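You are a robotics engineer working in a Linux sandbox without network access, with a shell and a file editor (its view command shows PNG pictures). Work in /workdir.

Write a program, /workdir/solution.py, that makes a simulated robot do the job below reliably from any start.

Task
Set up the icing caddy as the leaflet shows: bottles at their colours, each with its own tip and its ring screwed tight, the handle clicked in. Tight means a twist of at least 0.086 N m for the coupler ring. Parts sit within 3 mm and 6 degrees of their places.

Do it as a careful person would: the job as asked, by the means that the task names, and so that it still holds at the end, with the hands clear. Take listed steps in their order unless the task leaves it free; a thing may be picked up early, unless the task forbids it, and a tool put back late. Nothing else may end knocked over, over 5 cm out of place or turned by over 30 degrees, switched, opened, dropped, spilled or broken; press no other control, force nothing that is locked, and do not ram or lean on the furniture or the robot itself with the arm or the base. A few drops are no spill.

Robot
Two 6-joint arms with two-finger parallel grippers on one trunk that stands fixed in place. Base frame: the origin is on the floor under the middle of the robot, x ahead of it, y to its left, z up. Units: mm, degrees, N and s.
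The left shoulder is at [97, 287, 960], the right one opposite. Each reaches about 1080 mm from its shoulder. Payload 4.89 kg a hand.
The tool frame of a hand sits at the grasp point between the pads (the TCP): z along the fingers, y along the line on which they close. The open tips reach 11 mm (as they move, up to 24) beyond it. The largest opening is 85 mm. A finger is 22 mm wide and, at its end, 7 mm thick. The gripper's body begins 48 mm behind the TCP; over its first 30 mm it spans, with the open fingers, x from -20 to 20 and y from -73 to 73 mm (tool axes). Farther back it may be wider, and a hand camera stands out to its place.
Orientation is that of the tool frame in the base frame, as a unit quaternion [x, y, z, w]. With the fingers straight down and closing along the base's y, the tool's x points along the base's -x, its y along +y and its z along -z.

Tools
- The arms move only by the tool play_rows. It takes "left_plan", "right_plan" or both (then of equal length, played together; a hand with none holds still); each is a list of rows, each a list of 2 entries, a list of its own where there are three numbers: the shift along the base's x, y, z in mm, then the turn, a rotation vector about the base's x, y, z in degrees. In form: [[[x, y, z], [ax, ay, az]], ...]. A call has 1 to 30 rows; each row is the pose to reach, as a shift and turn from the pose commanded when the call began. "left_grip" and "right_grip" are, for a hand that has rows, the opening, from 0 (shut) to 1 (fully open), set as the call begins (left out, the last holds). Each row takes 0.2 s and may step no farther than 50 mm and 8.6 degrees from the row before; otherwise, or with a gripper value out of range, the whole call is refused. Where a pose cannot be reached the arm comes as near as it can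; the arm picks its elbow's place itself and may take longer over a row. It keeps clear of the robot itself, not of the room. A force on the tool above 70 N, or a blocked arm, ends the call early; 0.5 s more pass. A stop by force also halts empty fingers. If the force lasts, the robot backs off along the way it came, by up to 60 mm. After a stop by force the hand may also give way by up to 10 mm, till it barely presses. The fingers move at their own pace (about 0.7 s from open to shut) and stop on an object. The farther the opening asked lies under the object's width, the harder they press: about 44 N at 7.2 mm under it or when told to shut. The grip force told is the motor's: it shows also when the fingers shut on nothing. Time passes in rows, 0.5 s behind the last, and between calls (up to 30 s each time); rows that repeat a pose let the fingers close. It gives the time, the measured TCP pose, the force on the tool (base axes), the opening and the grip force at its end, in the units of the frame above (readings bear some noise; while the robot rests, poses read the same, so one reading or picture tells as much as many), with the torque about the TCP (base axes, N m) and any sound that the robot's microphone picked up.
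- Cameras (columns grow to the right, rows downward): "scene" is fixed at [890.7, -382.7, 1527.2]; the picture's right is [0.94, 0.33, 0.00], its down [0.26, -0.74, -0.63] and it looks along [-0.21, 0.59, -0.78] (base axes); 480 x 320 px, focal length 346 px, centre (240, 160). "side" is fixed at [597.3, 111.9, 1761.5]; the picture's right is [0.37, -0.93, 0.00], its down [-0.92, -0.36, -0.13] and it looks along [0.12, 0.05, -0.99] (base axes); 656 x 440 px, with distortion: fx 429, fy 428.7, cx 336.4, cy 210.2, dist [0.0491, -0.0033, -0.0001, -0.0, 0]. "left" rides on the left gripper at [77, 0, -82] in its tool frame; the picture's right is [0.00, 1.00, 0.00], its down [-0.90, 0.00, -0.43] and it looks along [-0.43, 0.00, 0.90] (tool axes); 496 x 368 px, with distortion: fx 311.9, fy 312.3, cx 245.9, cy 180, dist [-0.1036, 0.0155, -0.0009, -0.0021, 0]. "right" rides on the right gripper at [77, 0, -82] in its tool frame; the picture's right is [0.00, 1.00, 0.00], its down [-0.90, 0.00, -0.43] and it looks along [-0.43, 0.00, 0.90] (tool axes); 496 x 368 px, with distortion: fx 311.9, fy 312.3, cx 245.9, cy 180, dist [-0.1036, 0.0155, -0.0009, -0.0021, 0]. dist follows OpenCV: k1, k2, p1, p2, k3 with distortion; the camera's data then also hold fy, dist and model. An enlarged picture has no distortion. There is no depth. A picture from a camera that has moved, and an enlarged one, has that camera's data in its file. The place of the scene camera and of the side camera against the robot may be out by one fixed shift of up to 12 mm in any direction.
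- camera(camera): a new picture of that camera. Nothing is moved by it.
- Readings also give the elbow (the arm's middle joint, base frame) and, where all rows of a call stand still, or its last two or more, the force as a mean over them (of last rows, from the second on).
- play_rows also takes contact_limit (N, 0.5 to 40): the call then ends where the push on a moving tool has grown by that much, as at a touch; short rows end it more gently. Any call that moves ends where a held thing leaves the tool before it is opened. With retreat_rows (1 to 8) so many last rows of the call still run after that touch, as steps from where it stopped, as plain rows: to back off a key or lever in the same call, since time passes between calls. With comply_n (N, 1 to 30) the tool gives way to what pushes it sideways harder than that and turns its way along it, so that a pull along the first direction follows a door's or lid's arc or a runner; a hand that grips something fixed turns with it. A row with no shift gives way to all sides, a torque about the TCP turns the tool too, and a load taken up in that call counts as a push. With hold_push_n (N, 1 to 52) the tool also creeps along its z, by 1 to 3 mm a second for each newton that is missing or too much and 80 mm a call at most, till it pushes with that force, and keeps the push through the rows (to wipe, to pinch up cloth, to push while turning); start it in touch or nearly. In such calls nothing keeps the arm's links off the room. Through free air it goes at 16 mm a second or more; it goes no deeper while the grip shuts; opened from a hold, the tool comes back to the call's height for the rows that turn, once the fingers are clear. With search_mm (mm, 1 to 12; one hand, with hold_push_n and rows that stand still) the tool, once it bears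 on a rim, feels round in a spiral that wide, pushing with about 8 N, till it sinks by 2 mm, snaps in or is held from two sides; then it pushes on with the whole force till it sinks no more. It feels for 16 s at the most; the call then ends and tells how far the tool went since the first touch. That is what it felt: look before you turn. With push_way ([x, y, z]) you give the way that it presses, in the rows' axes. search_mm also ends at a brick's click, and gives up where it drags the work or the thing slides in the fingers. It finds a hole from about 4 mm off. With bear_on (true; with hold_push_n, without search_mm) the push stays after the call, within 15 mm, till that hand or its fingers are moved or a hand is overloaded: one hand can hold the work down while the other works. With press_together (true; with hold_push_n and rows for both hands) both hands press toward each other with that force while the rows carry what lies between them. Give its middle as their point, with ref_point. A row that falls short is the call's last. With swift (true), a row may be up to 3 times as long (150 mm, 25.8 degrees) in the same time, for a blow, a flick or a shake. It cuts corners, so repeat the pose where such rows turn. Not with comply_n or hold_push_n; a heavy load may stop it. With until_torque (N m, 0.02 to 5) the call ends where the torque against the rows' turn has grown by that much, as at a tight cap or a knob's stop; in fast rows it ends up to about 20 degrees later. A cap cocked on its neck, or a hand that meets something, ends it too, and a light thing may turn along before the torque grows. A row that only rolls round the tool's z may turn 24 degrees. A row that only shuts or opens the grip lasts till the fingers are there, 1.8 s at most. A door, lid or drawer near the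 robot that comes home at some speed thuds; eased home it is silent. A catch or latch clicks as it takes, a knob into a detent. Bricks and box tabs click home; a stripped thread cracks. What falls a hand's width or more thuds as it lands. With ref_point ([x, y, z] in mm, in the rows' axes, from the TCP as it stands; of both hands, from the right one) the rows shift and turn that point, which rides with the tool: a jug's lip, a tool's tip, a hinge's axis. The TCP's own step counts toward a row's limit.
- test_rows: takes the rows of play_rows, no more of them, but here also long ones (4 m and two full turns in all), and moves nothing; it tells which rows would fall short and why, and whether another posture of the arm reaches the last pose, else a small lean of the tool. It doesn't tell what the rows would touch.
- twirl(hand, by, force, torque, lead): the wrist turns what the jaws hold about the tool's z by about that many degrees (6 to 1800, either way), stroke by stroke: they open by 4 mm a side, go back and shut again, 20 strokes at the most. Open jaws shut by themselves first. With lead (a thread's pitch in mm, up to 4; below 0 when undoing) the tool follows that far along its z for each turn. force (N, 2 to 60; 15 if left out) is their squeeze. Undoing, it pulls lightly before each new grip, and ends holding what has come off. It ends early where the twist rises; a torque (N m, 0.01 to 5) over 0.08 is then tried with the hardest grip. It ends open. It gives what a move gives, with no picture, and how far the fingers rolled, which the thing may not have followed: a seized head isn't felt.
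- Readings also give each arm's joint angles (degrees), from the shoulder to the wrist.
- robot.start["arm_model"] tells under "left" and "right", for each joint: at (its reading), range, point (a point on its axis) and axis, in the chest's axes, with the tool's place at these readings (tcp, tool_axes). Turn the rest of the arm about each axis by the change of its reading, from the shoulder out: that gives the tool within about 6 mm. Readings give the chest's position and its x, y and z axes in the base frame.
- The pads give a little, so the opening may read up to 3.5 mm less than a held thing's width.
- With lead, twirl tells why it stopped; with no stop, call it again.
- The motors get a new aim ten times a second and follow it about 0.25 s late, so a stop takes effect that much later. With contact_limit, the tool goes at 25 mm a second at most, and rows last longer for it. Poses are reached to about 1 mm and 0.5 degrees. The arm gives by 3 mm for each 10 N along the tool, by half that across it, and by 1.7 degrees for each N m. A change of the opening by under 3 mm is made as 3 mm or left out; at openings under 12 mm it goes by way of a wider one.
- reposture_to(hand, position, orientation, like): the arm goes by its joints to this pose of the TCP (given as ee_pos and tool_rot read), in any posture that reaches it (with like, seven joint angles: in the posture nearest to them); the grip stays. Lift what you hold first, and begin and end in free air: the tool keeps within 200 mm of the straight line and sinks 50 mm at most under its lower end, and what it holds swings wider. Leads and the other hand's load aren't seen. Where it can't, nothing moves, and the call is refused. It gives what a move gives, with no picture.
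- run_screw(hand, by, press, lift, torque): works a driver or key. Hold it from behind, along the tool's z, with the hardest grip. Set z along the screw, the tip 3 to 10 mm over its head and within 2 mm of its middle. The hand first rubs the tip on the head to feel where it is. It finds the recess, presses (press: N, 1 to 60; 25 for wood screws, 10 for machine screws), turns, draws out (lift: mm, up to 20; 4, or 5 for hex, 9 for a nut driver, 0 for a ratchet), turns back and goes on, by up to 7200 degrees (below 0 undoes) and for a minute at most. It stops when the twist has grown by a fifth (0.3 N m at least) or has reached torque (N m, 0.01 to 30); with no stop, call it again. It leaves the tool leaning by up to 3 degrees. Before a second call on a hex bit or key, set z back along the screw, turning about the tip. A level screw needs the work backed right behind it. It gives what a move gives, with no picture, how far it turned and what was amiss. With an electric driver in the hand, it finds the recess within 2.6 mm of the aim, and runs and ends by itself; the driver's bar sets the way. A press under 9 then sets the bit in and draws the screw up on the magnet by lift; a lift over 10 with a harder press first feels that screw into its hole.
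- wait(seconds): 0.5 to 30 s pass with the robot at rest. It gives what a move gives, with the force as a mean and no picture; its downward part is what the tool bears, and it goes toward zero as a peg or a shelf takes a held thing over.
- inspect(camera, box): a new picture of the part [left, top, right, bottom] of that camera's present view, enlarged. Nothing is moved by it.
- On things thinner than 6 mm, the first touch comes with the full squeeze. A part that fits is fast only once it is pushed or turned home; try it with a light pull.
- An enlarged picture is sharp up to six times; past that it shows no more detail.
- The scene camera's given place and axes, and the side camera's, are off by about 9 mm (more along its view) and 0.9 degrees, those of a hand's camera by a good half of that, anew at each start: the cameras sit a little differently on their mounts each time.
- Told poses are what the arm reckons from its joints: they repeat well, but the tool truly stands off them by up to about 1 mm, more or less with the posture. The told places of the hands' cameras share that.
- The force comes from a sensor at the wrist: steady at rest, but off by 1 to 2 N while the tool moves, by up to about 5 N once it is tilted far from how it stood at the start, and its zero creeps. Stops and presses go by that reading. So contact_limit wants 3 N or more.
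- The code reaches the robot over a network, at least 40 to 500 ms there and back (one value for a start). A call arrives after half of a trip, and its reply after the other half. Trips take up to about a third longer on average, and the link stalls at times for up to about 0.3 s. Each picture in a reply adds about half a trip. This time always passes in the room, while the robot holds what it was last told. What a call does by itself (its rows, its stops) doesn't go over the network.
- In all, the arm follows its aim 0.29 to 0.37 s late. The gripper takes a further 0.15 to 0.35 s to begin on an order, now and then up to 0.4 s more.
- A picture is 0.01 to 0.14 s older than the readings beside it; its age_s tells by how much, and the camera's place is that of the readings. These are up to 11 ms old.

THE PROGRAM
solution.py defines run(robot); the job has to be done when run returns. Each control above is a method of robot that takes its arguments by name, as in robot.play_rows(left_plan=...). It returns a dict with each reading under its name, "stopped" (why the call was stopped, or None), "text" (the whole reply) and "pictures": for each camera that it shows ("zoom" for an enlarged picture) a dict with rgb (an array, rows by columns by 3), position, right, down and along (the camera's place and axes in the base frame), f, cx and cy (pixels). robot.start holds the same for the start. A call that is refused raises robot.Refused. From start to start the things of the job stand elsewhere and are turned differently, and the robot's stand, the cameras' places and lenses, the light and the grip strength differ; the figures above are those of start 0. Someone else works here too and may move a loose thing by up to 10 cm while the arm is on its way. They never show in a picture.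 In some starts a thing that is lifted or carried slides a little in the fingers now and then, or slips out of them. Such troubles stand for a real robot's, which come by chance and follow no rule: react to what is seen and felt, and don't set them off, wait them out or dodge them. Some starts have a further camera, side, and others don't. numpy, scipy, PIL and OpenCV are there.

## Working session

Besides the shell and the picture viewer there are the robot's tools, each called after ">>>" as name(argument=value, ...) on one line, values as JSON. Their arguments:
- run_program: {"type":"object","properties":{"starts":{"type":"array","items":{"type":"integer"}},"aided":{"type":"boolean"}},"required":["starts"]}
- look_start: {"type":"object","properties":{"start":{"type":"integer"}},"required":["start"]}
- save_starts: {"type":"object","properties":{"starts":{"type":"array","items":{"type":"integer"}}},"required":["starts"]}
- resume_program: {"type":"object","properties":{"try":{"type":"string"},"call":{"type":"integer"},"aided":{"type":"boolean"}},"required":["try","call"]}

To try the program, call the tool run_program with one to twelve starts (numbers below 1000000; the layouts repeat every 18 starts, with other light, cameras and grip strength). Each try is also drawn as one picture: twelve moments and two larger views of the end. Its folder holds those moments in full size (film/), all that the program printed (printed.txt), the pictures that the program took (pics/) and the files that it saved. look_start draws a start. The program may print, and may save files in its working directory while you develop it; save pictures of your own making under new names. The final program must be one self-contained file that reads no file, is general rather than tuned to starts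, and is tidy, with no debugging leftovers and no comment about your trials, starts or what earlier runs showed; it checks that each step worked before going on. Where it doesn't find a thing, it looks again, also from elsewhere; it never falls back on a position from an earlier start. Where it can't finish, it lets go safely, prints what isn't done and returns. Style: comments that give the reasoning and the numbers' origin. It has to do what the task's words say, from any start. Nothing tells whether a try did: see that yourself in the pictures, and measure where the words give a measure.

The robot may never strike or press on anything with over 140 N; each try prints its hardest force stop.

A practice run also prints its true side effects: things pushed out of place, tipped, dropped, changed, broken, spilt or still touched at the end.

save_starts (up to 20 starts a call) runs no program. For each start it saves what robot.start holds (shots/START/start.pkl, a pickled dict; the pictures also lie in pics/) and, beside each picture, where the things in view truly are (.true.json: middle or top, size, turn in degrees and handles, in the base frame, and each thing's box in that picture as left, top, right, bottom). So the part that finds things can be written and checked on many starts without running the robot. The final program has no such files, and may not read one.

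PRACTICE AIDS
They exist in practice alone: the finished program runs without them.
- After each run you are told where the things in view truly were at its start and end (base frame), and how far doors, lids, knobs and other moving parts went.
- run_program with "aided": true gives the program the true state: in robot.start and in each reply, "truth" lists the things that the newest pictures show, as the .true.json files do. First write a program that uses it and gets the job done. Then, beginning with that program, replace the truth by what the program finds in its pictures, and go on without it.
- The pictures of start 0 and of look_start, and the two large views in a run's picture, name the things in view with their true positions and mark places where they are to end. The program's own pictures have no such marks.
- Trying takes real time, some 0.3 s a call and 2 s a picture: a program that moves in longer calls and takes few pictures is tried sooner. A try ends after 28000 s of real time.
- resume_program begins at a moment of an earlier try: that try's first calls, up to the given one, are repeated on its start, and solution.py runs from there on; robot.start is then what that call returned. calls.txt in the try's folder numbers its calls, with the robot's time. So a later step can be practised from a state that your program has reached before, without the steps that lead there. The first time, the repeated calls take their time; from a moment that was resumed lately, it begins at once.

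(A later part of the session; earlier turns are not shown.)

```bash
cd /workdir && cat src/p3_find.py src/p4_arm.py
```

```text
# ---------------------------------------------------------------------------------------------
# Finding things: a rough search by colour over the whole bench, then a check by their edges
# ---------------------------------------------------------------------------------------------

def headings(pose, step, period=360):
    return [turn(Z, angle) @ pose for angle in np.arange(0, period, step)]


def outline(half_x, half_y, z):
    return np.vstack([points for points, _ in rectangle(z * Z, half_x * X, half_y * Y, 25)])


class Kind:
    """A kind of thing: its shape, the poses it rests in, and the colours at some of its points."""

    def __init__(self, name, shape, stances, spots):
        self.name, self.shape, self.stances, self.spots = name, shape, stances, spots


def bottle_kind(colour):
    return Kind(colour + " bottle", BOTTLE,
                headings(np.eye(4), 15, 90) + headings(LYING[BOTTLE], 15),
                [(colour, lattice((-17, 17), (-17, 17), (8, 32, 56))), ("colourless", [(0, 0, 76), (0, 0, 88)])])


def ring_kinds(colour):
    """The rings are all alike; each is named after the bottle that it will go on."""
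    flat = [("white", circle(17 * Z, 13, 8)[0]), ("not white", circle(8 * Z, 28, 12)[0])]
    flipped = [("white", circle(0 * Z, 15, 8)[0]), flat[1]]
    on_edge = [("white", lattice((-15, -7), (-7, 7), (3, 14))),
               ("not white", np.r_[lattice((0,), (-28, 28), (0, 17)), lattice((0,), (-12, 12), (-20, 37))])]
    return [Kind(colour + " ring", RING, stances, spots) for stances, spots in
            (([np.eye(4)], flat), ([RING_FLIPPED], flipped), (headings(LYING[RING], 15), on_edge))]


def tip_kind(finish):
    shape, inside = TIPS[finish], lattice((-4, 4), (-4, 4), (4, 12, 20))
    return Kind(finish + " tip", shape, [np.eye(4)] + headings(LYING[shape], 15),
                [("busy", inside), (finish, inside), ("calm", circle(15 * Z, 34, 20)[0])])


KINDS = [
    Kind("caddy", CADDY, headings(np.eye(4), 4),
         [(colour, lattice((x - 12, x, x + 12), (LABEL_Y,), (CADDY_TOP,))) for colour, x in POCKET_X.items()]
         + [("wood", lattice((-122, -100, 100, 122), (-32, 32), (CADDY_TOP,)))]),
    Kind("leaflet", LEAFLET, headings(LEAFLET_STANCE, 3),
         [("white", np.r_[lattice(range(-200, 201, 50), (-143,), (0,)), lattice((-203, 203), (-110, -70), (0,))]),
          ("not white", lattice(range(-200, 201, 50), (-162,), (8,))),
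          ("not white", lattice((-228, 228), (-140, -110), (0,)))]),
    Kind("rest", REST, headings(np.eye(4), 3, 180),
         [("white", outline(128, 18, 33)), ("not white", outline(150, 46, 33))]),
    Kind("rack", RACK, headings(np.eye(4), 5, 180),
         [("white", outline(68, 17, RACK_TOP)), ("not white", outline(84, 33, RACK_TOP))]),
    *map(bottle_kind, POCKET_X),
    *itertools.chain(*map(ring_kinds, POCKET_X)),
    *map(tip_kind, ("black", "gold", "silver"))]


def kinds(name):
    return [kind for kind in KINDS if kind.name == name]


def colour_agreement(kind, thing, views, others, skip=()):
    """The product, over the kind's colours, of how well the thing's points show them."""
    score = 1.0
    for name, points in [spot for spot in kind.spots if spot[0] not in skip]:
        points, total, count = carry(thing.pose, points), 0.0, 1e-6
        for view in views:
            pixels = view.project(points)
            shown = view.shows(pixels) & ~hidden(points, view.pose[:3, 3], others)
            total, count = total + sample(view.looks(name), pixels[shown]).sum(), count + shown.sum()
        score *= total / count
    return score


class Overview:
    """Wide views, laid over a level grid: how each cell looks at a given height."""
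    CELL = 4.0

    def __init__(self, views, low, high):
        self.views, self.low = views, np.array(low, float)
        self.cells = np.stack(np.meshgrid(*[np.arange(a, b, self.CELL) for a, b in zip(low, high)],
                                          indexing="ij"), -1)
        self.pixels, self.layers = {}, {}

    def without(self, things, edges_of=()):
        other = copy.copy(self)
        other.views, other.layers = [view.without(things, edges_of) for view in self.views], {}
        return other

    def points(self, height):
        return np.dstack([self.cells, np.full(self.cells.shape[:2], height)])

    def layer(self, name, height):
        level = int(round(height / self.CELL))
        if level not in self.pixels:
            self.pixels[level] = [view.project(self.points(level * self.CELL)).astype("f4") for view in self.views]
        if (name, level) not in self.layers:
            total, count = 0.0, 0.3  # the 0.3 makes several views that agree count for more than one
            for view, pixels in zip(self.views, self.pixels[level]):
                shown = view.shows(pixels)
                total, count = total + sample(view.looks(name), pixels) * shown, count + shown
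            self.layers[name, level] = (total / count).astype("f4")
        return self.layers[name, level]

    def colour_score(self, kind, stance):
        """For each cell, how well the colours agree with the kind resting there in that stance."""
        score = 1.0
        for name, points in kind.spots:
            score = score * sum(np.roll(self.layer(name, z), (-round(x / self.CELL), -round(y / self.CELL)), (0, 1))
                                for x, y, z in carry(stance, points)) / len(points)
        return score

    def blobs(self, colours, width, heights):
        """For each cell and height, how well a cube of that width round it shows all the colours."""
        size = (round(width / self.CELL),) * 2 + (round(width / np.diff(heights)[0]),)
        return np.prod([ndimage.uniform_filter(np.dstack([self.layer(name, z) for z in heights]), size, mode="constant")
                        for name in colours], 0)

    def candidates(self, kind, level, allowed=True):
        """Places where the kind may rest at that level, best first: (colour score, likely poses)."""
        stances = [shift(0, 0, level) @ stance for stance in kind.stances]
        scores = np.array([self.colour_score(kind, stance) for stance in stances])
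        best = scores.max(0) * allowed
        peaks = np.argwhere((best == ndimage.maximum_filter(best, 5)) & (best > 0.05))
        return [(best[i, j], [shift(*self.cells[i, j], 0) @ stances[k]
                              for k, score in enumerate(scores[:, i, j]) if k == 0 or score > 0.6 * best[i, j]])
                for i, j in sorted(peaks, key=lambda peak: -best[tuple(peak)])]


def nearest_views(views, point, count=5):
    showing = [view for view in views if view.shows(view.project(point))]
    return sorted(showing, key=lambda view: -view.pixels_per_mm(point))[:count]


def buried(thing, others):
    """Whether the thing would stand partly inside another."""
    points = carry(thing.pose, thing.shape.edges(1000 * X)[0])
    return any(np.mean(other.distance(points, 0) < -2) > 0.1 for other in others if other.shape is not CADDY)


def taken(thing, others):
    """Whether a known thing of its size is at that place already."""
    return any(np.linalg.norm(thing.middle - other.middle) < 15 for other in others
               if other.shape is thing.shape or {other.shape, thing.shape} <= set(TIPS.values()))


def slid(thing, views, others, span, step, upwards=0):
    """The thing where its edges match best within `span` mm (and `upwards`), and that match."""
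    offsets = lattice(*[np.arange(-reach, reach + 0.1, step) for reach in (span, span, upwards)])
    scores = matches(thing, views, others, offsets, slack=0.6 * step)
    return scores.max(), thing.at(shift(offsets[scores.argmax()]) @ thing.pose)


def settle(kind, poses, views, others, span=10, tries=1):
    """The kind's best edge fit near the given resting poses, and its score."""
    things = [Thing(kind.name, kind.shape, pose) for pose in poses]
    size, fits = kind.shape.box.half.max(), [(0.0, things[0])]
    views = nearest_views(views, things[0].middle) if size < 80 else views
    rough = sorted([slid(thing, views, others, span, 2) for thing in things if views], key=lambda entry: -entry[0])
    for _, thing in rough[:tries]:
        thing = fit(slid(thing, views, others, 6, 1)[1], views, SWIVEL, others, reach=1.5 + 0.04 * size)
        if not buried(thing, others):
            fits.append((match(thing, views, others), thing))
    return max(fits, key=lambda entry: entry[0])


def tumble(kind, point, views, others):
    """The kind's best fits, with their scores, near the point and turned any way at all."""
    step, rolls = (6, (0, 22, 45, 68)) if kind.shape is BOTTLE else (4, (0,))
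    things = [Thing(kind.name, kind.shape, shift(point) @ turn(Z, yaw) @ turn(Y, tilt) @ turn(Z, roll)
                    @ shift(-kind.shape.box.centre))
              for tilt in range(0, 181, 15) for roll in rolls
              for yaw in np.linspace(0, 360, int(24 * np.sin(np.radians(tilt))) + 1, endpoint=False)]
    rough = sorted([slid(thing, views, others, 4 * step, step, 4 * step) for thing in things],
                   key=lambda entry: -entry[0])
    fits = [fit(slid(thing, views, others, step, step / 3, step)[1], views, ANY_WAY, others, reach=step)
            for _, thing in rough[:24]]
    fits = [fit(thing, views, ANY_WAY, others, reach=2) for thing in fits]
    return [(close_score(kind, thing, views, others), thing) for thing in fits
            if not taken(thing, others) and not buried(thing, others)]


def close_score(kind, thing, views, others):
    """From near by, the edges and the thing's own colours are enough, whatever lies round it."""
    agreement = colour_agreement(kind, thing, views, others, skip=("busy", "calm", "not white"))
    return match(thing, views, others) * np.sqrt(agreement)


class Clutter:
    """Light or coloured things of unknown shape on the bench, such as the neighbouring job's.

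    Only their ground plan is known, so they count as rising steeply from their outline.
    """
    name = "clutter"

    def __init__(self, overview, level):
        covered = overview.layer("clutter", level) > 0.55
        covered = ndimage.binary_fill_holes(ndimage.binary_closing(np.pad(covered, 8, "edge"), iterations=3))
        covered = ndimage.binary_opening(covered, np.ones((12, 12)))[8:-8, 8:-8]  # drops what is ring-sized
        self.inside = (ndimage.distance_transform_edt(covered)
                       - ndimage.distance_transform_edt(~covered) if covered.any() else np.full(covered.shape, -99.0)) * overview.CELL
        self.low, self.level = overview.low, level

    def depth(self, points):
        """How far inside the outline the points lie, seen from above."""
        cells = (points[..., :2] - self.low) / Overview.CELL
        return ndimage.map_coordinates(self.inside, np.moveaxis(cells, -1, 0), order=1, mode="nearest")

    def distance(self, points, exact_within=None):
        depth, height = self.depth(points), points[..., 2] - self.level
        return np.maximum.reduce([-depth, (height - 15 - 3 * depth) / np.hypot(1, 3), height - 270])


def apart(found):
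    """The (score, thing) entries, best first, less those at the place of a better one."""
    found = sorted(found, key=lambda entry: -entry[0])
    return [(score, thing) for k, (score, thing) in enumerate(found)
            if all(np.linalg.norm(thing.middle - better.middle) > 15 for _, better in found[:k])]


def find(kind, views, overview, level, others, allowed, count=1):
    """The likeliest things of that kind, best first, each with a score from edges and colours."""
    seeds = overview.candidates(kind, level, allowed)[:count + 3]
    fits = [settle(kind, poses, views, others, tries=3) for colour, poses in seeds if colour > 0.4 * seeds[0][0]]
    for rack in others:
        if rack.shape is RACK and kind.shape in TIPS.values():  # tips may stand anywhere on it
            fits += [settle(kind, [rack.pose @ shift(x, 0, RACK_TOP)], views, others, span=26)
                     for x in (-50, 0, 50)]
    small = [other for other in others if other.shape.box.half.max() < 20]
    return apart([(edges * np.sqrt(colour_agreement(kind, thing, views, others)), thing) for edges, thing in fits
                  if all(np.linalg.norm(thing.middle - other.middle) > 15 for other in small)])
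# ---------------------------------------------------------------------------------------------
# The arms
# ---------------------------------------------------------------------------------------------

class Setback(Exception):
    """A step didn't go as planned. It is tried again after a fresh look at the bench."""


# Link lengths, from the joint positions in robot.start["arm_model"].
UPPER_ARM, FOREARM, WRIST_ASIDE, WRIST_LINK, WRIST_TO_TCP = 425.0, 392.2, 134.0, 100.0, 242.0
LONGEST_SPAN = 814.5   # shoulder to wrist, with the elbow still bent by 9 degrees
SPIN_LIMIT = 168.0     # the last joint ends at 175 degrees either way
OPEN = 85.0
DOWN = turn(Y, 180)    # fingers straight down, the camera on the robot's side
PARKED = {"left": shift(480, 350, 1080) @ DOWN, "right": shift(400, -450, 1080) @ DOWN}  # off the bench


def hand_balls(opening):
    """Balls (x, y, z, radius) that fill the hand; those away from the pads include a margin."""
    y, end = opening / 2, finger_reach(opening)
    finger = np.vstack([
        lattice((-10, 0, 10), (y + 1, y + 6.5), (end - 1,), (1,)),
        lattice((-7, 0, 7), (y + 3.75,), end - np.array([5, 13, 22, 32]), (4,)),
        lattice((0,), (y + 7.5,), end - np.array([16, 26, 36]), (6.5,)),
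        lattice((-10, 10), (y + 10,), (end - 46,), (10,)),
        lattice((0,), (y + 22,), (end - 48,), (12,)),
        lattice((0,), (y / 2 + 36,), (end / 2 - 58,), (17,)),
        lattice((0,), (18, 50), (-72,), (24,))])
    body = lattice((0,), (0,), (-112, -155, -198), (45,))
    return np.vstack([finger, finger * (1, -1, 1, 1), body,
                      [(-38, 0, -103, 24), (55, 0, -118, 20), (81, 0, -101, 27)]])  # plug, camera


class Posture:
    """Where the joints are, elbow up, for each of a stack of tool poses."""

    def __init__(self, arm, tools):
        x, z = tools[:, :3, 0], tools[:, :3, 2]
        centre = tools[:, :3, 3] - WRIST_TO_TCP * z
        flat = (centre - arm.shoulder)[:, :2]
        self.pan = np.arctan2(flat[:, 1], flat[:, 0]) + arm.sign * np.arcsin(
            np.minimum(WRIST_ASIDE / np.linalg.norm(flat, axis=1), 1))
        self.out = np.c_[np.cos(self.pan), np.sin(self.pan), 0 * self.pan]
        left = np.cross(Z, self.out)
        link, aside = unit(np.cross(z, left)), arm.sign * left
        corner = centre - WRIST_LINK * link
        wrist = corner + WRIST_ASIDE * aside
        self.span = np.linalg.norm(wrist - arm.shoulder, axis=1)
        along = np.minimum((self.span + (UPPER_ARM ** 2 - FOREARM ** 2) / self.span) / 2, UPPER_ARM)
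        straight = unit(wrist - arm.shoulder)
        elbow = (arm.shoulder + along[:, None] * straight
                 + np.sqrt(UPPER_ARM ** 2 - along ** 2)[:, None] * np.cross(straight, left))
        self.spin = np.degrees(np.arctan2((np.cross(x, link) * z).sum(1), -(x * link).sum(1)))
        # With the tool nearly along the elbow's axis, the wrist would have to flip.
        self.sound = (abs(self.spin) < SPIN_LIMIT) & (abs((z * left).sum(1)) < 0.88) & (self.span > 330)
        # The joints' housings and the forearm, as balls of 55 mm radius.
        self.balls = np.stack([centre, centre + 25 * link, corner, corner - 15 * aside, wrist + 12 * aside]
                              + [wrist + share * (elbow - wrist) for share in (0.2, 0.4, 0.7, 1)], 1)


def between(a, b, step=45.0, twist=None):
    """Poses from a (left out) to b, at most `step` mm and 6 degrees apart.

    The turn is split into a tilt and a `twist` about the vertical, so what is upright at both ends
    stays upright on the way.
    """
    if twist is None:
        twist = rotation_vector(b @ inverse(a))[2]
    tilt, way = rotation_vector(turn(Z, -twist) @ b @ inverse(a)), (b - a)[:3, 3]
    count = int(max(np.linalg.norm(way) / step, np.hypot(twist, np.linalg.norm(tilt)) / 6)) + 1
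    shares = np.arange(1, count + 1)[:, None] / count
    turns = (Rotation.from_rotvec(shares * twist * Z, degrees=True)
             * Rotation.from_rotvec(shares * tilt, degrees=True)).as_matrix()
    return [frame(axes @ a[:3, :3], a[:3, 3] + share * way) for axes, share in zip(turns, shares)]


class Arm:
    def __init__(self, robot, side):
        self.robot, self.side, self.sign = robot, side, 1 if side == "left" else -1
        self.shoulder = np.add(robot.start["chest position"], robot.start["arm_model"][side]["point"][0])
        self.lens, self.eye = robot.start["pictures"][side], Eye()
        idle = PARKED["right" if side == "left" else "left"][:3, 3]
        self.other_hand = Bar(idle + 60 * Z, idle + 400 * Z, 120)
        self.load = None  # what the fingers hold, posed in the tool's frame
        self.read(robot.start)

    def read(self, reply):
        self.pose = frame(Rotation.from_quat(reply[self.side + "_tool_rot"]).as_matrix(),
                          reply[self.side + "_ee_pos"])
        self.opening, self.squeeze = reply[self.side + "_grip_width"], reply[self.side + "_grasp_force"]
        self.text = reply["text"]
        self.force, self.torque = (np.array(reply[self.side + key]) for key in ("_wrist_force", "_wrist_torque"))
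        return reply["stopped"]

    @property
    def held(self):
        return self.load.at(self.pose @ self.load.pose)

    def play(self, poses, opening=None, step=45.0, **how):
        """Takes the tool through the poses; returns why it was stopped, or None."""
        poses = [pose for a, b in zip([self.pose, *poses], poses) for pose in between(a, b, step)]
        if opening is not None:
            how[self.side + "_grip"] = float(np.clip(opening / OPEN, 0, 1))
        for first in range(0, len(poses), 28):  # 28 rows of 6 degrees stay under half a turn
            how[self.side + "_plan"] = [
                [(pose - self.pose)[:3, 3].tolist(), rotation_vector(pose @ inverse(self.pose)).tolist()]
                for pose in poses[first:first + 28]]
            stopped = self.read(self.robot.play_rows(**how))
            if stopped:
                return stopped
        return None

    def go(self, poses, opening=None, step=45.0, within=3.0):
        """A move through free air that has to end within so many mm of its last pose."""
        goal = poses[-1]
        for _ in range(3):
            stopped = self.play([*poses, goal, goal], opening, step)  # the repeats let the arm settle
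            if stopped:
                raise Setback(f"the {self.side} arm was stopped: {stopped}")
            miss = max(np.linalg.norm((goal - self.pose)[:3, 3]),
                       2 * np.linalg.norm(rotation_vector(goal @ inverse(self.pose))))
            if miss < within:
                return
            poses, opening = [], None
        if miss > 4:
            raise Setback(f"the {self.side} arm fell short of its aim")

    def feel(self, goal, newtons, step=4.0):
        """A slow move that ends at the first touch; tells whether there was one."""
        return bool(self.play([goal], step=step, contact_limit=newtons))

    def nudge(self, motion):
        """A small motion from the pose last commanded, which adds to a push that is already on."""
        row = [(motion @ self.pose - self.pose)[:3, 3].tolist(), rotation_vector(motion).tolist()]
        return self.read(self.robot.play_rows(**{self.side + "_plan": [row] * 4}))

    def grip(self, opening):
        self.read(self.robot.play_rows(**{self.side + "_plan": [[[0, 0, 0], [0, 0, 0]]],
                                          self.side + "_grip": float(np.clip(opening / OPEN, 0, 1))}))

    def picture(self, close_on=None, margin=12.0):
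        """A view from this hand: the whole one, or one enlarged round a thing."""
        if close_on is None:
            picture = self.robot.camera(camera=self.side)["pictures"][self.side]
        else:
            wide = View(self.lens, self.pose, self.opening, self.eye)
            pixels = wide.project(carry(close_on.pose, close_on.shape.bounds)).clip(0, wide.size)
            needed = np.ptp(pixels, axis=0) + 2 * margin * wide.pixels_per_mm(close_on.middle)
            size = wide.size * np.clip((needed / wide.size).max(), 1 / 6, 1)  # sharp up to six times
            low = np.clip((pixels.min(0) + pixels.max(0) - size) / 2, 0, wide.size - size)
            box = np.r_[low, low + size].astype(int).tolist()
            picture = self.robot.inspect(camera=self.side, box=box)["pictures"]["zoom"]
        # The picture's axes tell the tool's turn more finely than the rounded quaternion does.
        axes = Rotation.from_matrix(np.c_[picture["right"], picture["down"], picture["along"]]).as_matrix()
        return View(picture, frame(axes @ NOMINAL_MOUNT[:3, :3].T, self.pose[:3, 3]), self.opening, self.eye)
```

```bash
cd /workdir && cat src/p5_plan.py
```

```text
# ---------------------------------------------------------------------------------------------
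# Planning: ways to hold a part, and routes that touch nothing
# ---------------------------------------------------------------------------------------------

HOVER = 65.0  # the hand comes straight down from this height; there the part is in mid-picture


def looking(yaw, lean):
    """The hand turned to the left by `yaw`, its fingers leaning away from the camera by `lean`."""
    return turn(Z, yaw) @ turn(Y, -lean) @ DOWN


def aimed_at(point, yaw, lean, distance):
    """The tool's pose that shows the point 8 degrees above mid-picture, clear of the fingers."""
    sight = NOMINAL_MOUNT @ turn(X, 8) @ shift(0, 0, distance)
    return shift(point) @ looking(yaw, lean) @ shift(-sight[:3, 3])


class Grasp:
    """The tool's pose in a part's frame, the part's width there and the opening to come with."""

    def __init__(self, pose, width, opening, cost):
        self.pose, self.width, self.opening, self.cost = pose, width, opening, cost


def pinches(width, floor, openings, leans, pose=np.eye(4), cost=0):
    """Grasps across a standing part's axis, with the pads' lowest corner `floor` mm up the part."""
    return [Grasp(pose @ shift(0, 0, floor + 11 * abs(np.sin(np.radians(lean)))) @ turn(Y, lean) @ DOWN
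                  @ shift(0, 0, -finger_reach(width)), width, opening, cost + (lean / 20) ** 2 + 2 * k)
            for lean in sorted({sign * lean for lean in leans for sign in (-1, 1)})
            for k, opening in enumerate(openings)]


def lying_pinches(shape, z, width, opening, leans, skews=(0,), cost=6):
    """Grasps on a fallen part, through its axis at z and down to 1 mm over the bench."""
    point, grasps = carry(LYING[shape], z * Z), []
    for lean, skew, camera_side in itertools.product(leans, skews, (0, 180)):
        depth = min((point[2] - 1 - 11 * abs(np.sin(np.radians(lean)))) / np.cos(np.radians(lean)), 10)
        tool = (shift(point) @ turn(Z, skew) @ turn(Y, lean) @ DOWN @ turn(Z, camera_side)
                @ shift(0, 0, depth - finger_reach(width)))
        grasps.append(Grasp(inverse(LYING[shape]) @ tool, width, opening,
                            cost + (lean / 30) ** 2 + (wrap(skew, 90) / 12) ** 2))
    return grasps


def bottle_grasps():
    """By the body, above the 28 mm that go into the pocket; failing that, by the round neck."""
    by_neck = [grasp for yaw in range(0, 90, 15)
               for grasp in pinches(25, 67, (40,), (12, 20, 30), turn(Z, yaw), cost=12)]
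    return (pinches(41, 36, (60, 50), (0, 6, 12, 20, 30, 40, 50)) + by_neck
            + lying_pinches(BOTTLE, 32, 41, 58, range(-45, 46, 15)))


def ring_grasps():
    """A ring that lies upside down is turned over in two quarter turns, by way of its edge."""
    return (pinches(33.8, 2.5, (52, 42), (0, 6, 12, 20, 30, 40, 50))
            + pinches(33.8, 2.5, (48,), (0, 25, 40, 50), inverse(RING_FLIPPED))
            + lying_pinches(RING, 8.5, 33.8, 48, (-25, 0, 25)))


def tip_grasps(shape):
    """A tip is held below its waist, since the cone above would squeeze out of the pads.

    Leaning over its nose, the hand can stand a fallen tip up; by the flange or ends, only move it.
    """
    return (pinches(17.5, 3, (32, 26), (0, 6, 12, 20, 30, 40, 50))
            + lying_pinches(shape, 13.5, 17.5, 28, (16, 24), cost=8)
            + lying_pinches(shape, 6, 21, 30, range(-48, 13, 12))
            + lying_pinches(shape, 6, 21, 42, range(-48, 49, 12), (-30, -15, 15, 30))
            + lying_pinches(shape, TIP_HEIGHT / 2, TIP_HEIGHT, 48, (-24, -12, 0, 12, 24), (90,), cost=12))


def handle_grasps():
    """The wooden grip in the middle of the pads, the hand rolled round it and leaning along it.

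    Only with some roll and a lean of 15 degrees or more does the camera see a leg's end.
    """
    return [Grasp(shift(0, 0, GRIP_Z) @ turn(X, roll) @ turn(Y, lean) @ DOWN @ shift(0, 0, -5), 21.6, 50,
                  (roll / 20) ** 2 + (lean / 20) ** 2 + 8 * (roll == 0 or lean < 15))
            for roll in range(-40, 41, 8) for lean in (-20, -10, 0, 8, 15, 22, 30)]


def loose_pinches(shape, *places):
    """For a part that fell against something: (z, width) places on its axis, taken from any side
    and with any part of the pads' ends, as long as the fingers clear the rest of it."""
    grasps = [Grasp(shift(0, 0, z) @ turn(Y, lean) @ DOWN @ shift(aside, 0, depth - finger_reach(width)),
                    width, width + 10, 40 + abs(aside) - depth / 2)
              for z, width in places for lean in range(0, 360, 18) for aside in (-7, 0, 7) for depth in (3, 8)]
    return [grasp for grasp in grasps for balls in [hand_balls(grasp.width)]
            if np.all(shape.distance(carry(grasp.pose, balls[:, :3])) > balls[:, 3] - 1.5)]


# For each shape: its usual grasps, those of last resort, and the turn about its z that leaves it the same.
GRASPS = {BOTTLE: (bottle_grasps(), loose_pinches(BOTTLE, (6, 41), (30, 41), (54, 41), (76, 25)), 90),
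          RING: (ring_grasps(), loose_pinches(RING, (3, 33.8), (12, 33.8)), 15),
          HANDLE: (handle_grasps(), [], 180),
          **{shape: (tip_grasps(shape), loose_pinches(shape, (0.5, 22), (8, 17.5)), 15) for shape in TIPS.values()}}
STROKE, STROKE_OPENING = 90.0, 43.0  # a ring is screwed on in quarter turns, opened by 4.5 mm a side


class Transfer:
    """One pick and place: the tool takes the thing at `tool` and leaves it in the pose `goal`."""

    def __init__(self, cost, arm, thing, grasp, tool, goal):
        self.cost, self.arm, self.thing, self.grasp, self.tool, self.goal = cost, arm, thing, grasp, tool, goal


class Room:
    """What the arms have to keep clear of."""

    def __init__(self):
        self.things = {}
        self.clutter = None
        self.level = None    # the bench's height
        self.wall = np.inf   # nothing of the arm may go farther left than this

    def others(self, *names):
        return [thing for name, thing in self.things.items() if name not in names]

    def clearances(self, arm, tools, opening, ignore=(), load=None):
        """For each obstacle and tool pose, the gap left by arm, hand and load; the bench is first."""
        balls = hand_balls(opening)
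        if load is not None:
            points = carry(load.pose, load.shape.edges(1000 * X)[0][::3])
            balls = np.vstack([balls, np.c_[points, np.zeros(len(points))]])
        centres = balls[:, :3] @ tools[:, :3, :3].transpose(0, 2, 1) + tools[:, None, :3, 3]
        links = Posture(arm, tools).balls
        centres, radii = np.hstack([centres, links]), np.r_[balls[:, 3], np.full(links.shape[1], 55.0)]
        gaps = [(centres[..., 2] - radii).min(1) - self.level, self.wall - (centres[..., 1] + radii).max(1)]
        for thing in self.others(*ignore):
            near = np.linalg.norm(centres - thing.middle, axis=-1) - radii < np.linalg.norm(thing.shape.box.half) + 25
            gap = np.full(near.shape, 25.0)
            gap[near] = thing.distance(centres[near]) - np.broadcast_to(radii, near.shape)[near]
            gaps.append(gap.min(1))
        return np.array(gaps + [(solid.distance(centres) - radii).min(1)
                                for solid in (self.clutter, arm.other_hand)])

    def pose_costs(self, arm, tools, openings, ignore, heights):
        """What speaks against each tool pose and the way straight up from it; inf if it won't do."""
        cost = np.zeros(len(tools))
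        for height in (0, max(heights)):
            posture = Posture(arm, shift(0, 0, height) @ tools)
            cost += np.where(posture.sound & (posture.span < LONGEST_SPAN), 0, np.inf)
        cost += np.exp((np.minimum(posture.span, LONGEST_SPAN) - 805) / 8) + (posture.spin / 110) ** 2
        tightest = None
        for height, opening in itertools.product(heights, openings):
            fine = np.isfinite(cost)
            if not fine.any():
                return cost
            gaps = self.clearances(arm, shift(0, 0, height) @ tools[fine], opening, ignore)
            if tightest is None:
                tightest = np.full((len(gaps), len(tools)), np.inf)
            tightest[:, fine] = np.minimum(tightest[:, fine], gaps)
            cost[tightest.min(0) < 0.3] = np.inf
        return cost + 8 * np.exp(-np.maximum(tightest[1:], 0) / 4).sum(0)

    def holds(self, arm, thing, grasps, leaving=False):
        """For each grasp, the least cost of using it on the thing, and the tool's pose for that.

        When `leaving` the thing, the fingers open only as far as it takes to let go.
        """
        variants = np.array(headings(np.eye(4), GRASPS[thing.shape][2]))
        tools = thing.pose @ variants[None] @ np.array([grasp.pose for grasp in grasps])[:, None]
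        # The hand comes from above, and closes on a level line unless the thing is the handle.
        slope = abs(tools[..., 2, 1]) * (thing.shape is not HANDLE)
        sensible = (tools[..., 2, 2] < 0.1) & (slope < max(0.1, slope.min() + 0.05))
        costs = np.full(sensible.shape, np.inf)
        spans = [(grasp.width, release_opening(grasp) if leaving else grasp.opening) for grasp in grasps]
        for openings in set(spans):
            chosen = sensible & np.array([span == openings for span in spans])[:, None]
            if chosen.any():
                costs[chosen] = self.pose_costs(arm, tools[chosen], openings, [thing.name], (0, 15, 38, HOVER))
        best = costs.argmin(1)
        return costs.min(1), tools[np.arange(len(best)), best]

    def plans(self, arm, thing, goals):
        """The arm's best way to bring the thing in one hold to each goal pose that allows one."""
        for grasps in filter(None, GRASPS[thing.shape][:2]):
            taking, takes = self.holds(arm, thing, grasps)
            usable = np.isfinite(taking)
            if usable.any():
                break
        grasps, taking, takes = list(itertools.compress(grasps, usable)), taking[usable], takes[usable]
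        transfers = []
        for goal in goals if grasps else []:
            putting, puts = self.holds(arm, thing.at(goal), grasps, leaving=True)
            costs = taking + putting + [grasp.cost for grasp in grasps]
            k = costs.argmin()
            if np.isfinite(costs[k]):
                transfers.append(Transfer(costs[k], arm, thing, grasps[k], takes[k],
                                          puts[k] @ inverse(grasps[k].pose)))
        return transfers

    def mid_stroke(self, arm, ring, ignore):
        """The tool's pose on the ring from which it can turn half a stroke and more either way."""
        grasps = pinches(33.8, 2.5, (STROKE_OPENING,), (0, 3, 6, 10, 14, 18, 24))
        axis = ring.pose[:3, 3]
        tools = np.array([shift(axis) @ pose for grasp in grasps for pose in headings(grasp.pose, 15)])
        costs = np.repeat([4 * grasp.cost for grasp in grasps], 24)
        for angle in np.linspace(STROKE / 2, -STROKE / 2 - 15, 6):
            costs += self.pose_costs(arm, turn(Z, angle, axis) @ tools, (STROKE_OPENING,), ignore, (-6, HOVER)) / 6
        if np.isinf(costs.min()):
            raise Setback(f"the hand has no room to turn the {ring.name}")
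        return tools[costs.argmin()]

    def tucked_in(self, arm, tools):
        """The poses, drawn in where they would overstretch the arm or bring it to the wall."""
        tools = np.array(tools)
        for _ in range(6):
            posture = Posture(arm, tools)
            tools[:, :3, 3] -= np.maximum(posture.span - LONGEST_SPAN, 0)[:, None] * posture.out
            tools[:, 1, 3] -= np.maximum(posture.balls[..., 1].max(1) + 55 - self.wall, 0)
        return tools

    def route(self, arm, goal, opening):
        """Poses to the goal: up, across and down, and no higher than is needed.

        An empty hand goes over everything that stands loose, as that may have been moved.
        """
        ends = np.array([arm.pose, goal])
        twist = safe_twist(arm, goal)
        gaps = self.clearances(arm, ends, opening, load=arm.load)
        wanted = np.minimum(gaps.min(1, keepdims=True) - 1, 24 if arm.load else 15)  # a load may sag
        wanted[1] = min(wanted[1], -1)
        short = np.linalg.norm((goal - arm.pose)[:3, 3]) < 60
        best = (-np.inf, None)
        heights = (0, 60, 110, 160, 220, 300)[0 if short or arm.load else 2:]
        for pair in sorted(itertools.product(heights, heights), key=sum):
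            a, b = (shift(0, 0, max(height - gap, 0)) @ end for end, height, gap in zip(ends, pair, gaps[0]))
            poses = self.tucked_in(arm, between(arm.pose, a, 15) + between(a, b, 15, twist) + between(b, goal, 15))
            spare = (self.clearances(arm, poses, opening, load=arm.load) - wanted).min()
            if np.all(abs(Posture(arm, poses).spin) < SPIN_LIMIT + 5) and spare > best[0]:
                best = (spare, poses)
            if best[0] >= 0:
                break
        if best[0] < -10:
            raise Setback(f"the {arm.side} arm has no clear way")
        return thinned(best[1])

    def viewpoints(self, arm, thing, count):
        """Tool poses for close views of the thing, from directions well apart."""
        tools = np.array([aimed_at(thing.middle, yaw, lean, distance) for yaw in range(0, 360, 20)
                          for lean in (0, 15, 30) for distance in (210, 270, 340)])
        eyes = (tools @ arm.eye.mount)[:, :3, 3]
        cost = self.pose_costs(arm, tools, (OPEN,), (), (0, -15)) + np.linalg.norm(eyes - thing.middle, axis=1) / 50
        corners = thing.middle + 0.7 * (carry(thing.pose, thing.shape.bounds) - thing.middle)
        for k in np.flatnonzero(np.isfinite(cost)):
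            cost[k] += 8 * hidden(corners, eyes[k], self.others(thing.name)).mean()
        chosen = []
        while len(chosen) < count and np.isfinite(cost).any():
            k = cost.argmin()
            chosen.append(tools[k])
            cost += 8 * np.exp(-(angle_between(eyes - thing.middle, eyes[k] - thing.middle) / 28) ** 2)
        return chosen


def safe_twist(arm, goal):
    """The turn about the vertical from here to the goal that doesn't pass the last joint's stop."""
    posture = Posture(arm, np.array([arm.pose, goal]))
    twist = 2 * np.degrees(np.arctan2(*Rotation.from_matrix((goal @ inverse(arm.pose))[:3, :3]).as_quat()[2:]))
    by_joints = np.degrees(np.diff(posture.pan)[0]) - np.diff(posture.spin)[0]
    return by_joints + wrap(twist - by_joints)


def release_opening(grasp):
    return min(grasp.opening, grasp.width + 11)


def thinned(poses):
    """Only as many of the closely spaced poses as the rows' limits need."""
    kept = [poses[0]]
    for pose, following in zip(poses[1:], poses[2:]):
        if (np.linalg.norm((following - kept[-1])[:3, 3]) > 35
                or np.linalg.norm(rotation_vector(following @ inverse(kept[-1]))) > 5.9):
            kept.append(pose)
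    return kept + [poses[-1]]
```

```bash
cd /workdir && cat src/p6_bench.py
```

```text
# ---------------------------------------------------------------------------------------------
# Looking over the bench
# ---------------------------------------------------------------------------------------------

SEARCH_AREA = (550, -420), (1250, 700)  # what the arms can work on, ahead of the trunk
# Overlapping wide views of that area (x, y, z, yaw, lean), from above the hands' starting height.
STATIONS = [(700, 330, 1080, 10, 0), (850, 340, 1050, 65, 5), (820, 300, 1040, 5, 5), (800, 130, 1040, -10, 5),
            (760, -30, 1030, -20, 10), (660, -30, 1070, -10, 0), (680, 160, 1080, 0, 0)]
COLOURS = ("blue", "pink", "green")  # the outer pockets first, while there is room between them
# The leaflet's steps in order. Each names its parts, what they go on and where on that.
STEPS = [{f"{colour} bottle": ("caddy", shift(POCKET_X[colour], 0, POCKET_FLOOR)) for colour in COLOURS},
         {f"{TIP_OF[colour]} tip": (f"{colour} bottle", shift(0, 0, NECK_TOP)) for colour in COLOURS},
         {f"{colour} ring": (f"{colour} bottle", shift(0, 0, RING_STARTS)) for colour in COLOURS},
         {"handle": ("caddy", shift(0, 0, CADDY_TOP - LEG_DEPTH))}]
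SEATS = {name: seat for step in STEPS for name, seat in step.items()}
FURNISHINGS = ("caddy", "leaflet", "rest", "rack")
BOTTLE_NAMES, RING_NAMES = ([f"{colour} {part}" for colour in POCKET_X] for part in ("bottle", "ring"))
TIP_NAMES = ["black tip", "gold tip", "silver tip"]
# A model that lies on the real thing scores 0.35 to 0.8. At the best wrong place of a whole search
# it scores up to 0.27, and at one given place that is empty about 0.
FOUND, FOUND_ANY_WAY, PRESENT = 0.3, 0.35, 0.2


class Bench(Room):
    """The room as the hands' cameras show it."""

    def __init__(self, left, right):
        super().__init__()
        self.left, self.right = left, right
        self.fitted = set()  # the parts that sit in the caddy and move with it
        self.surveys = 0
        self.ground = None   # corners of an area that is known to be bench

    def rise(self, arm):
        """Straight up to where nothing on the bench is in the way."""
        height = max(1030 - arm.pose[2, 3], 0)
        if height:
            arm.go(list(self.tucked_in(arm, between(arm.pose, shift(0, 0, height) @ arm.pose, 30))))

    def park(self, arm):
        if np.linalg.norm((PARKED[arm.side] - arm.pose)[:3, 3]) > 10:
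            self.fly(arm, PARKED[arm.side])

    def fly(self, arm, goal):
        """An empty hand's move above everything, for when the bench isn't known."""
        self.rise(arm)
        arm.go(thinned(self.tucked_in(arm, between(arm.pose, goal, 15, safe_twist(arm, goal)))), OPEN)

    def wide_views(self, arm, tools):
        views = []
        for tool in tools:
            self.fly(arm, tool)
            views.append(arm.picture())
        return views

    def calibrate(self, views):
        """Bare bench fills most of the pictures' upper half, so that half's median is its grey."""
        eye = views[0].eye
        eye.grey = np.median(np.vstack([view.rgb[20:200, 60:-60].reshape(-1, 3) for view in views]), 0)
        if calibrate_on_fingers(views) < 0.4:
            eye.mount, eye.calibrated = NOMINAL_MOUNT, False
            raise Setback("a hand's camera doesn't show its fingers clearly")

    def find_caddy(self, overview):
        """The first time, the bench's height is taken from where the views agree on the caddy."""
        (kind,), level = kinds("caddy"), self.level
        if level is None:
            level = max(range(660, 841, 12), key=lambda z: max(
                [score for score, _ in overview.candidates(kind, z)], default=0))
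        found = find(kind, overview.views, overview, level, [], True)
        if not found or found[0][0] < 0.12:
            raise Setback("the caddy isn't in sight")
        return fit(found[0][1], overview.views, SWIVEL + RISE, reach=8)

    def survey(self):
        """Finds everything anew; each survey looks from somewhat other places than the last."""
        arm, angle = self.left, 2.4 * self.surveys  # the golden angle never repeats
        aside = min(self.surveys, 1) * np.array([25 * np.cos(angle) - 15, 40 * np.sin(angle) - 20, 0])
        self.surveys += 1
        self.park(self.right)
        views = self.wide_views(arm, [shift(aside + station[:3]) @ looking(*station[3:]) for station in STATIONS])
        if not arm.eye.calibrated:
            self.calibrate(views)
        caddy = self.find_caddy(Overview(views, *SEARCH_AREA))
        views += self.wide_views(arm, [aimed_at(caddy.middle, yaw, 0, 370) for yaw in (-75, 75)])
        if self.level is None:
            caddy = calibrate_on_thing(caddy, views, views)
        self.things = {name: thing for name, thing in self.things.items()
                       if name in self.fitted or name in FURNISHINGS}
        self.move_caddy(caddy)
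        if match(caddy, views, self.others("caddy")) < 0.3:
            raise Setback("the caddy isn't clearly seen")
        if self.level is None:
            self.level = caddy.pose[2, 3]
        overview = Overview(views, *SEARCH_AREA)
        for name in FURNISHINGS[1:]:
            self.find_furnishing(*kinds(name), overview)
        for name in SEATS:
            if name in self.fitted:
                self.check_fitted(name, views)
            elif name != "handle" and SEATS[name][0] in self.fitted | {"caddy"}:
                self.check_seat(name, views)
        self.find_parts(overview)

    def move_caddy(self, caddy):
        for name in self.fitted:
            self.things[name] = self.things[name].at(
                caddy.pose @ inverse(self.things["caddy"].pose) @ self.things[name].pose)
        self.things["caddy"] = caddy

    def unoccupied(self, overview, *names):
        points = overview.points(self.level + 6)
        return np.all([thing.distance(points, 10) > (-1 if thing.shape is RACK else 5)
                       for thing in self.others(*names)], 0)

    def find_furnishing(self, kind, overview):
        """One that was seen before is sought near there, and taken to be there if it is hidden."""
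        allowed = self.unoccupied(overview, kind.name)
        if kind.name in self.things:
            allowed &= np.linalg.norm(overview.cells - self.things[kind.name].pose[:2, 3], axis=-1) < 130
        found = find(kind, overview.views, overview, self.level, self.others(kind.name), allowed)
        if found and found[0][0] > FOUND:
            self.things[kind.name] = found[0][1]
        elif kind.name not in self.things:
            raise Setback(f"the {kind.name} isn't in sight")

    def check_fitted(self, name, views):
        """A part that isn't seen in its place, even from near by, is sought like a loose one."""
        thing, others = self.things[name], self.others(name)
        if match(thing, views, others) < FOUND:
            views = self.close_views(self.left, thing, 3)
            thing = fit(thing, views, SLIDE + RISE, others)
            if match(thing, views, others) > PRESENT:
                self.things[name] = thing
            else:
                self.fitted.remove(name)
                del self.things[name]

    def seat_of(self, name):
        base, seat = SEATS[name]
        return self.things[base].pose @ seat

    def check_seat(self, name, views):
        """A part that slipped may have dropped into its place, or askew onto it."""
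        seated = Thing(name, kinds(name)[0].shape, self.seat_of(name))
        if match(seated, views, self.others()) > 0.18 and self.look_for(name, seated.middle):
            thing = self.things[name]
            if np.linalg.norm(thing.middle - seated.middle) < 3.5 and thing.tilt < 6:
                self.things[name] = seated.at(shift(thing.middle - seated.middle) @ seated.pose)
                self.fitted.add(name)

    def missing(self, names):
        return [name for name in names if name not in self.things]

    def find_parts(self, overview):
        """Large things first, since they hide the small ones and explain away their own edges."""
        views, small = overview.views, self.missing(RING_NAMES + TIP_NAMES)
        for name in self.missing(BOTTLE_NAMES + RING_NAMES):
            found = find(kinds(name)[0], views, overview, self.level, self.others(), self.unoccupied(overview))
            if found and found[0][0] > FOUND:
                self.things[name] = found[0][1]
        if "handle" not in self.fitted:
            self.find_handle(views)
        if self.ground is None:
            self.ground = np.vstack([carry(thing.pose, thing.shape.bounds)[:, :2] for thing in self.others("leaflet")])
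            # The handle's rest stands at the bench's left end; beyond that, a shelf is in the way.
            self.wall = self.things["rest"].middle[1] + 95
        self.clutter = Clutter(overview.without(self.others()), self.level)
        for name in self.missing(BOTTLE_NAMES):
            self.find_stray(name, overview)
            self.clutter = Clutter(overview.without(self.others()), self.level)
        for name in small:
            self.find_small(name, overview)
        for name in self.missing(small):
            self.find_stray(name, overview)

    def find_handle(self, views):
        handle = Thing("handle", HANDLE, self.things["rest"].pose @ shift(0, 0, REST_FLOOR))
        handle = fit(handle, views, SWIVEL, self.others())
        if match(handle, views, self.others()) > 0.3:
            self.things["handle"] = handle

    def beyond_ground(self, overview):
        """For each cell, how far it lies outside the area that is known to be bench."""
        inside = np.zeros(overview.cells.shape[:2], np.uint8)
        corners = ((self.ground - overview.low) / overview.CELL).astype(np.int32)
        cv2.fillConvexPoly(inside, cv2.convexHull(corners[:, ::-1].copy()), 1)
        return (ndimage.distance_transform_edt(1 - inside) - ndimage.distance_transform_edt(inside)) * overview.CELL

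    def open_ground(self, overview, shape):
        """The cells where a part may have come to rest. A bottle not yet found passes for clutter."""
        return ((self.beyond_ground(overview) < 200) & (overview.cells[..., 1] < self.wall)
                & ((self.clutter.inside < -12) | (shape is BOTTLE)))

    def find_small(self, name, overview):
        """A ring or tip is too small in the wide views to be sure of, so likely ones get a closer look."""
        self.things.pop(name, None)
        others, views = self.others(), overview.views
        overview = overview.without(others)
        allowed = self.unoccupied(overview) & self.open_ground(overview, kinds(name)[0].shape)
        found = [entry for kind in kinds(name) for entry in find(kind, views, overview, self.level, others, allowed, 4)]
        for _, thing in apart(found)[:5]:
            self.things[name] = thing
            close, base = self.close_views(self.left, thing, 2, margin=22), np.r_[thing.middle[:2], self.level]
            levels = (0, RACK_TOP) if self.things["rack"].distance(base[None])[0] < 12 else (0,)
            fits = []
            for kind in kinds(name):
                poses = [shift(base + level * Z) @ stance for level in levels for stance in kind.stances]
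                edges, thing = settle(kind, poses, close, others, span=14, tries=6)
                fits.append((edges * np.sqrt(colour_agreement(kind, thing, close, others, ("busy", "calm"))), thing))
            score, self.things[name] = apart(fits)[0]
            if score > FOUND:
                return
            del self.things[name]

    def stray_places(self, name, overview):
        """Places on or beside other things where the part's colour and unexplained edges show."""
        kind, others = kinds(name)[0], self.others()
        large = [thing for thing in others if thing.shape in (CADDY, RACK, REST, BOTTLE, HANDLE)]
        overview = overview.without([thing for thing in others if thing not in large],
                                    edges_of=large + [Thing("openings", CADDY_OPENINGS, self.things["caddy"].pose)])
        heights, half = self.level + np.arange(8, 125, 8), kind.shape.box.half
        colours = {BOTTLE: name.split()[:1], RING: ["white", "busy"]}.get(kind.shape, [name.split()[0], "busy"])
        points = np.stack([overview.points(z) for z in heights], 2)
        gap = np.min([thing.distance(points) for thing in others], 0)
        score = (overview.blobs(colours, 54 if kind.shape is BOTTLE else 20, heights) * self.open_ground(overview, kind.shape)[..., None]
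                 * (gap > 3) * (gap < half.max() + 8))
        peaks = (score == ndimage.maximum_filter(score, (9, 9, 7))) & (score > 0.1)
        return list(points[peaks][np.argsort(-score[peaks])])

    def find_stray(self, name, overview):
        """A part that isn't on the bare bench may lie on, or lean against, something else."""
        kind, family = kinds(name)[0], next(step for step in STEPS if name in step)
        over_caddy = self.things["caddy"].distance(overview.points(self.level + 20)) < 15
        resting = find(kind, overview.views, overview, self.level + CADDY_TOP, self.others(), over_caddy)
        seats = [carry(self.seat_of(other), kind.shape.box.centre) for other in family
                 if other not in self.fitted and SEATS[other][0] in self.fitted]
        places = self.stray_places(name, overview)
        for point in [thing.middle for score, thing in resting if score > FOUND] + places[:2] + seats + places[2:6]:
            if self.look_for(name, point):
                return

    def look_for(self, name, point):
        """Whether three close views show the part near the point, in whatever pose."""
        kind, others = kinds(name)[0], self.others()
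        self.things[name] = Thing(name, kind.shape, shift(point - kind.shape.box.centre))
        fits = tumble(kind, point, self.close_views(self.left, self.things[name], 3, margin=26), others)
        del self.things[name]
        if fits and apart(fits)[0][0] > FOUND_ANY_WAY:
            self.things[name] = apart(fits)[0][1]
        return name in self.things

    def travel(self, arm, goal, opening=None, within=3.0):
        self.park(self.right if arm is self.left else self.left)
        arm.go(self.route(arm, goal, arm.opening if opening is None else opening), opening, within=within)

    def close_views(self, arm, thing, count, margin=12.0):
        views = []
        for tool in self.viewpoints(arm, thing, count):
            self.travel(arm, tool, OPEN)
            views.append(arm.picture(thing, margin))
        return views

    def hiding(self, arm, name):
        """All that may hide the named thing from the arm's camera."""
        return self.others(name) + ([arm.held] if arm.load else [])

    def in_sight(self, arm, name):
        """Whether the camera has 300 mm of the thing's edges in view, enough to tell its pose."""
        thing, view = self.things[name], View(arm.lens, arm.pose, arm.opening, arm.eye)
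        return len(seen_edges(thing, view, self.hiding(arm, name))[0]) * thing.shape.pitch > 300

    def refit(self, arm, name, ways=SWIVEL):
        """The named thing as an enlarged picture from here shows it, if it is still about there."""
        thing, others = self.things[name], self.hiding(arm, name)
        view = arm.picture(thing)
        offsets = lattice(*[np.arange(-6, 6.1, 1.5)] * 2, (0,))
        offset = offsets[np.argmax(matches(thing, [view], others, offsets, slack=0.9) - 0.004 * np.hypot(*offsets.T[:2]))]
        thing = fit(thing.at(shift(offset) @ thing.pose), [view], ways, others,
                    reach=2 + 0.02 * thing.shape.box.half.max())
        if match(thing, [view], others) < PRESENT:
            raise Setback(f"the {name} isn't where it was")
        if name == "caddy":
            self.move_caddy(thing)
        self.things[name] = thing
        return thing

    def free_spots(self, count, near, pull):
        """Places on the bench with room round them; a mm from `near` counts as `pull` mm less room."""
        overview = Overview([], *SEARCH_AREA)
        points = overview.points(self.level + 10)
        room = np.min([thing.distance(points, 0) for thing in self.others() + [self.clutter]], 0)
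        score = np.minimum(room, 90) - pull * np.linalg.norm(overview.cells - near[:2], axis=-1)
        score[(self.beyond_ground(overview) > -10) | (room < 35)] = -np.inf
        spots = []
        while len(spots) < count and np.isfinite(score).any():
            spot = overview.cells[np.unravel_index(score.argmax(), score.shape)]
            spots.append(np.r_[spot, self.level])
            score[np.linalg.norm(overview.cells - spot, axis=-1) < 70] = -np.inf
        return spots
```

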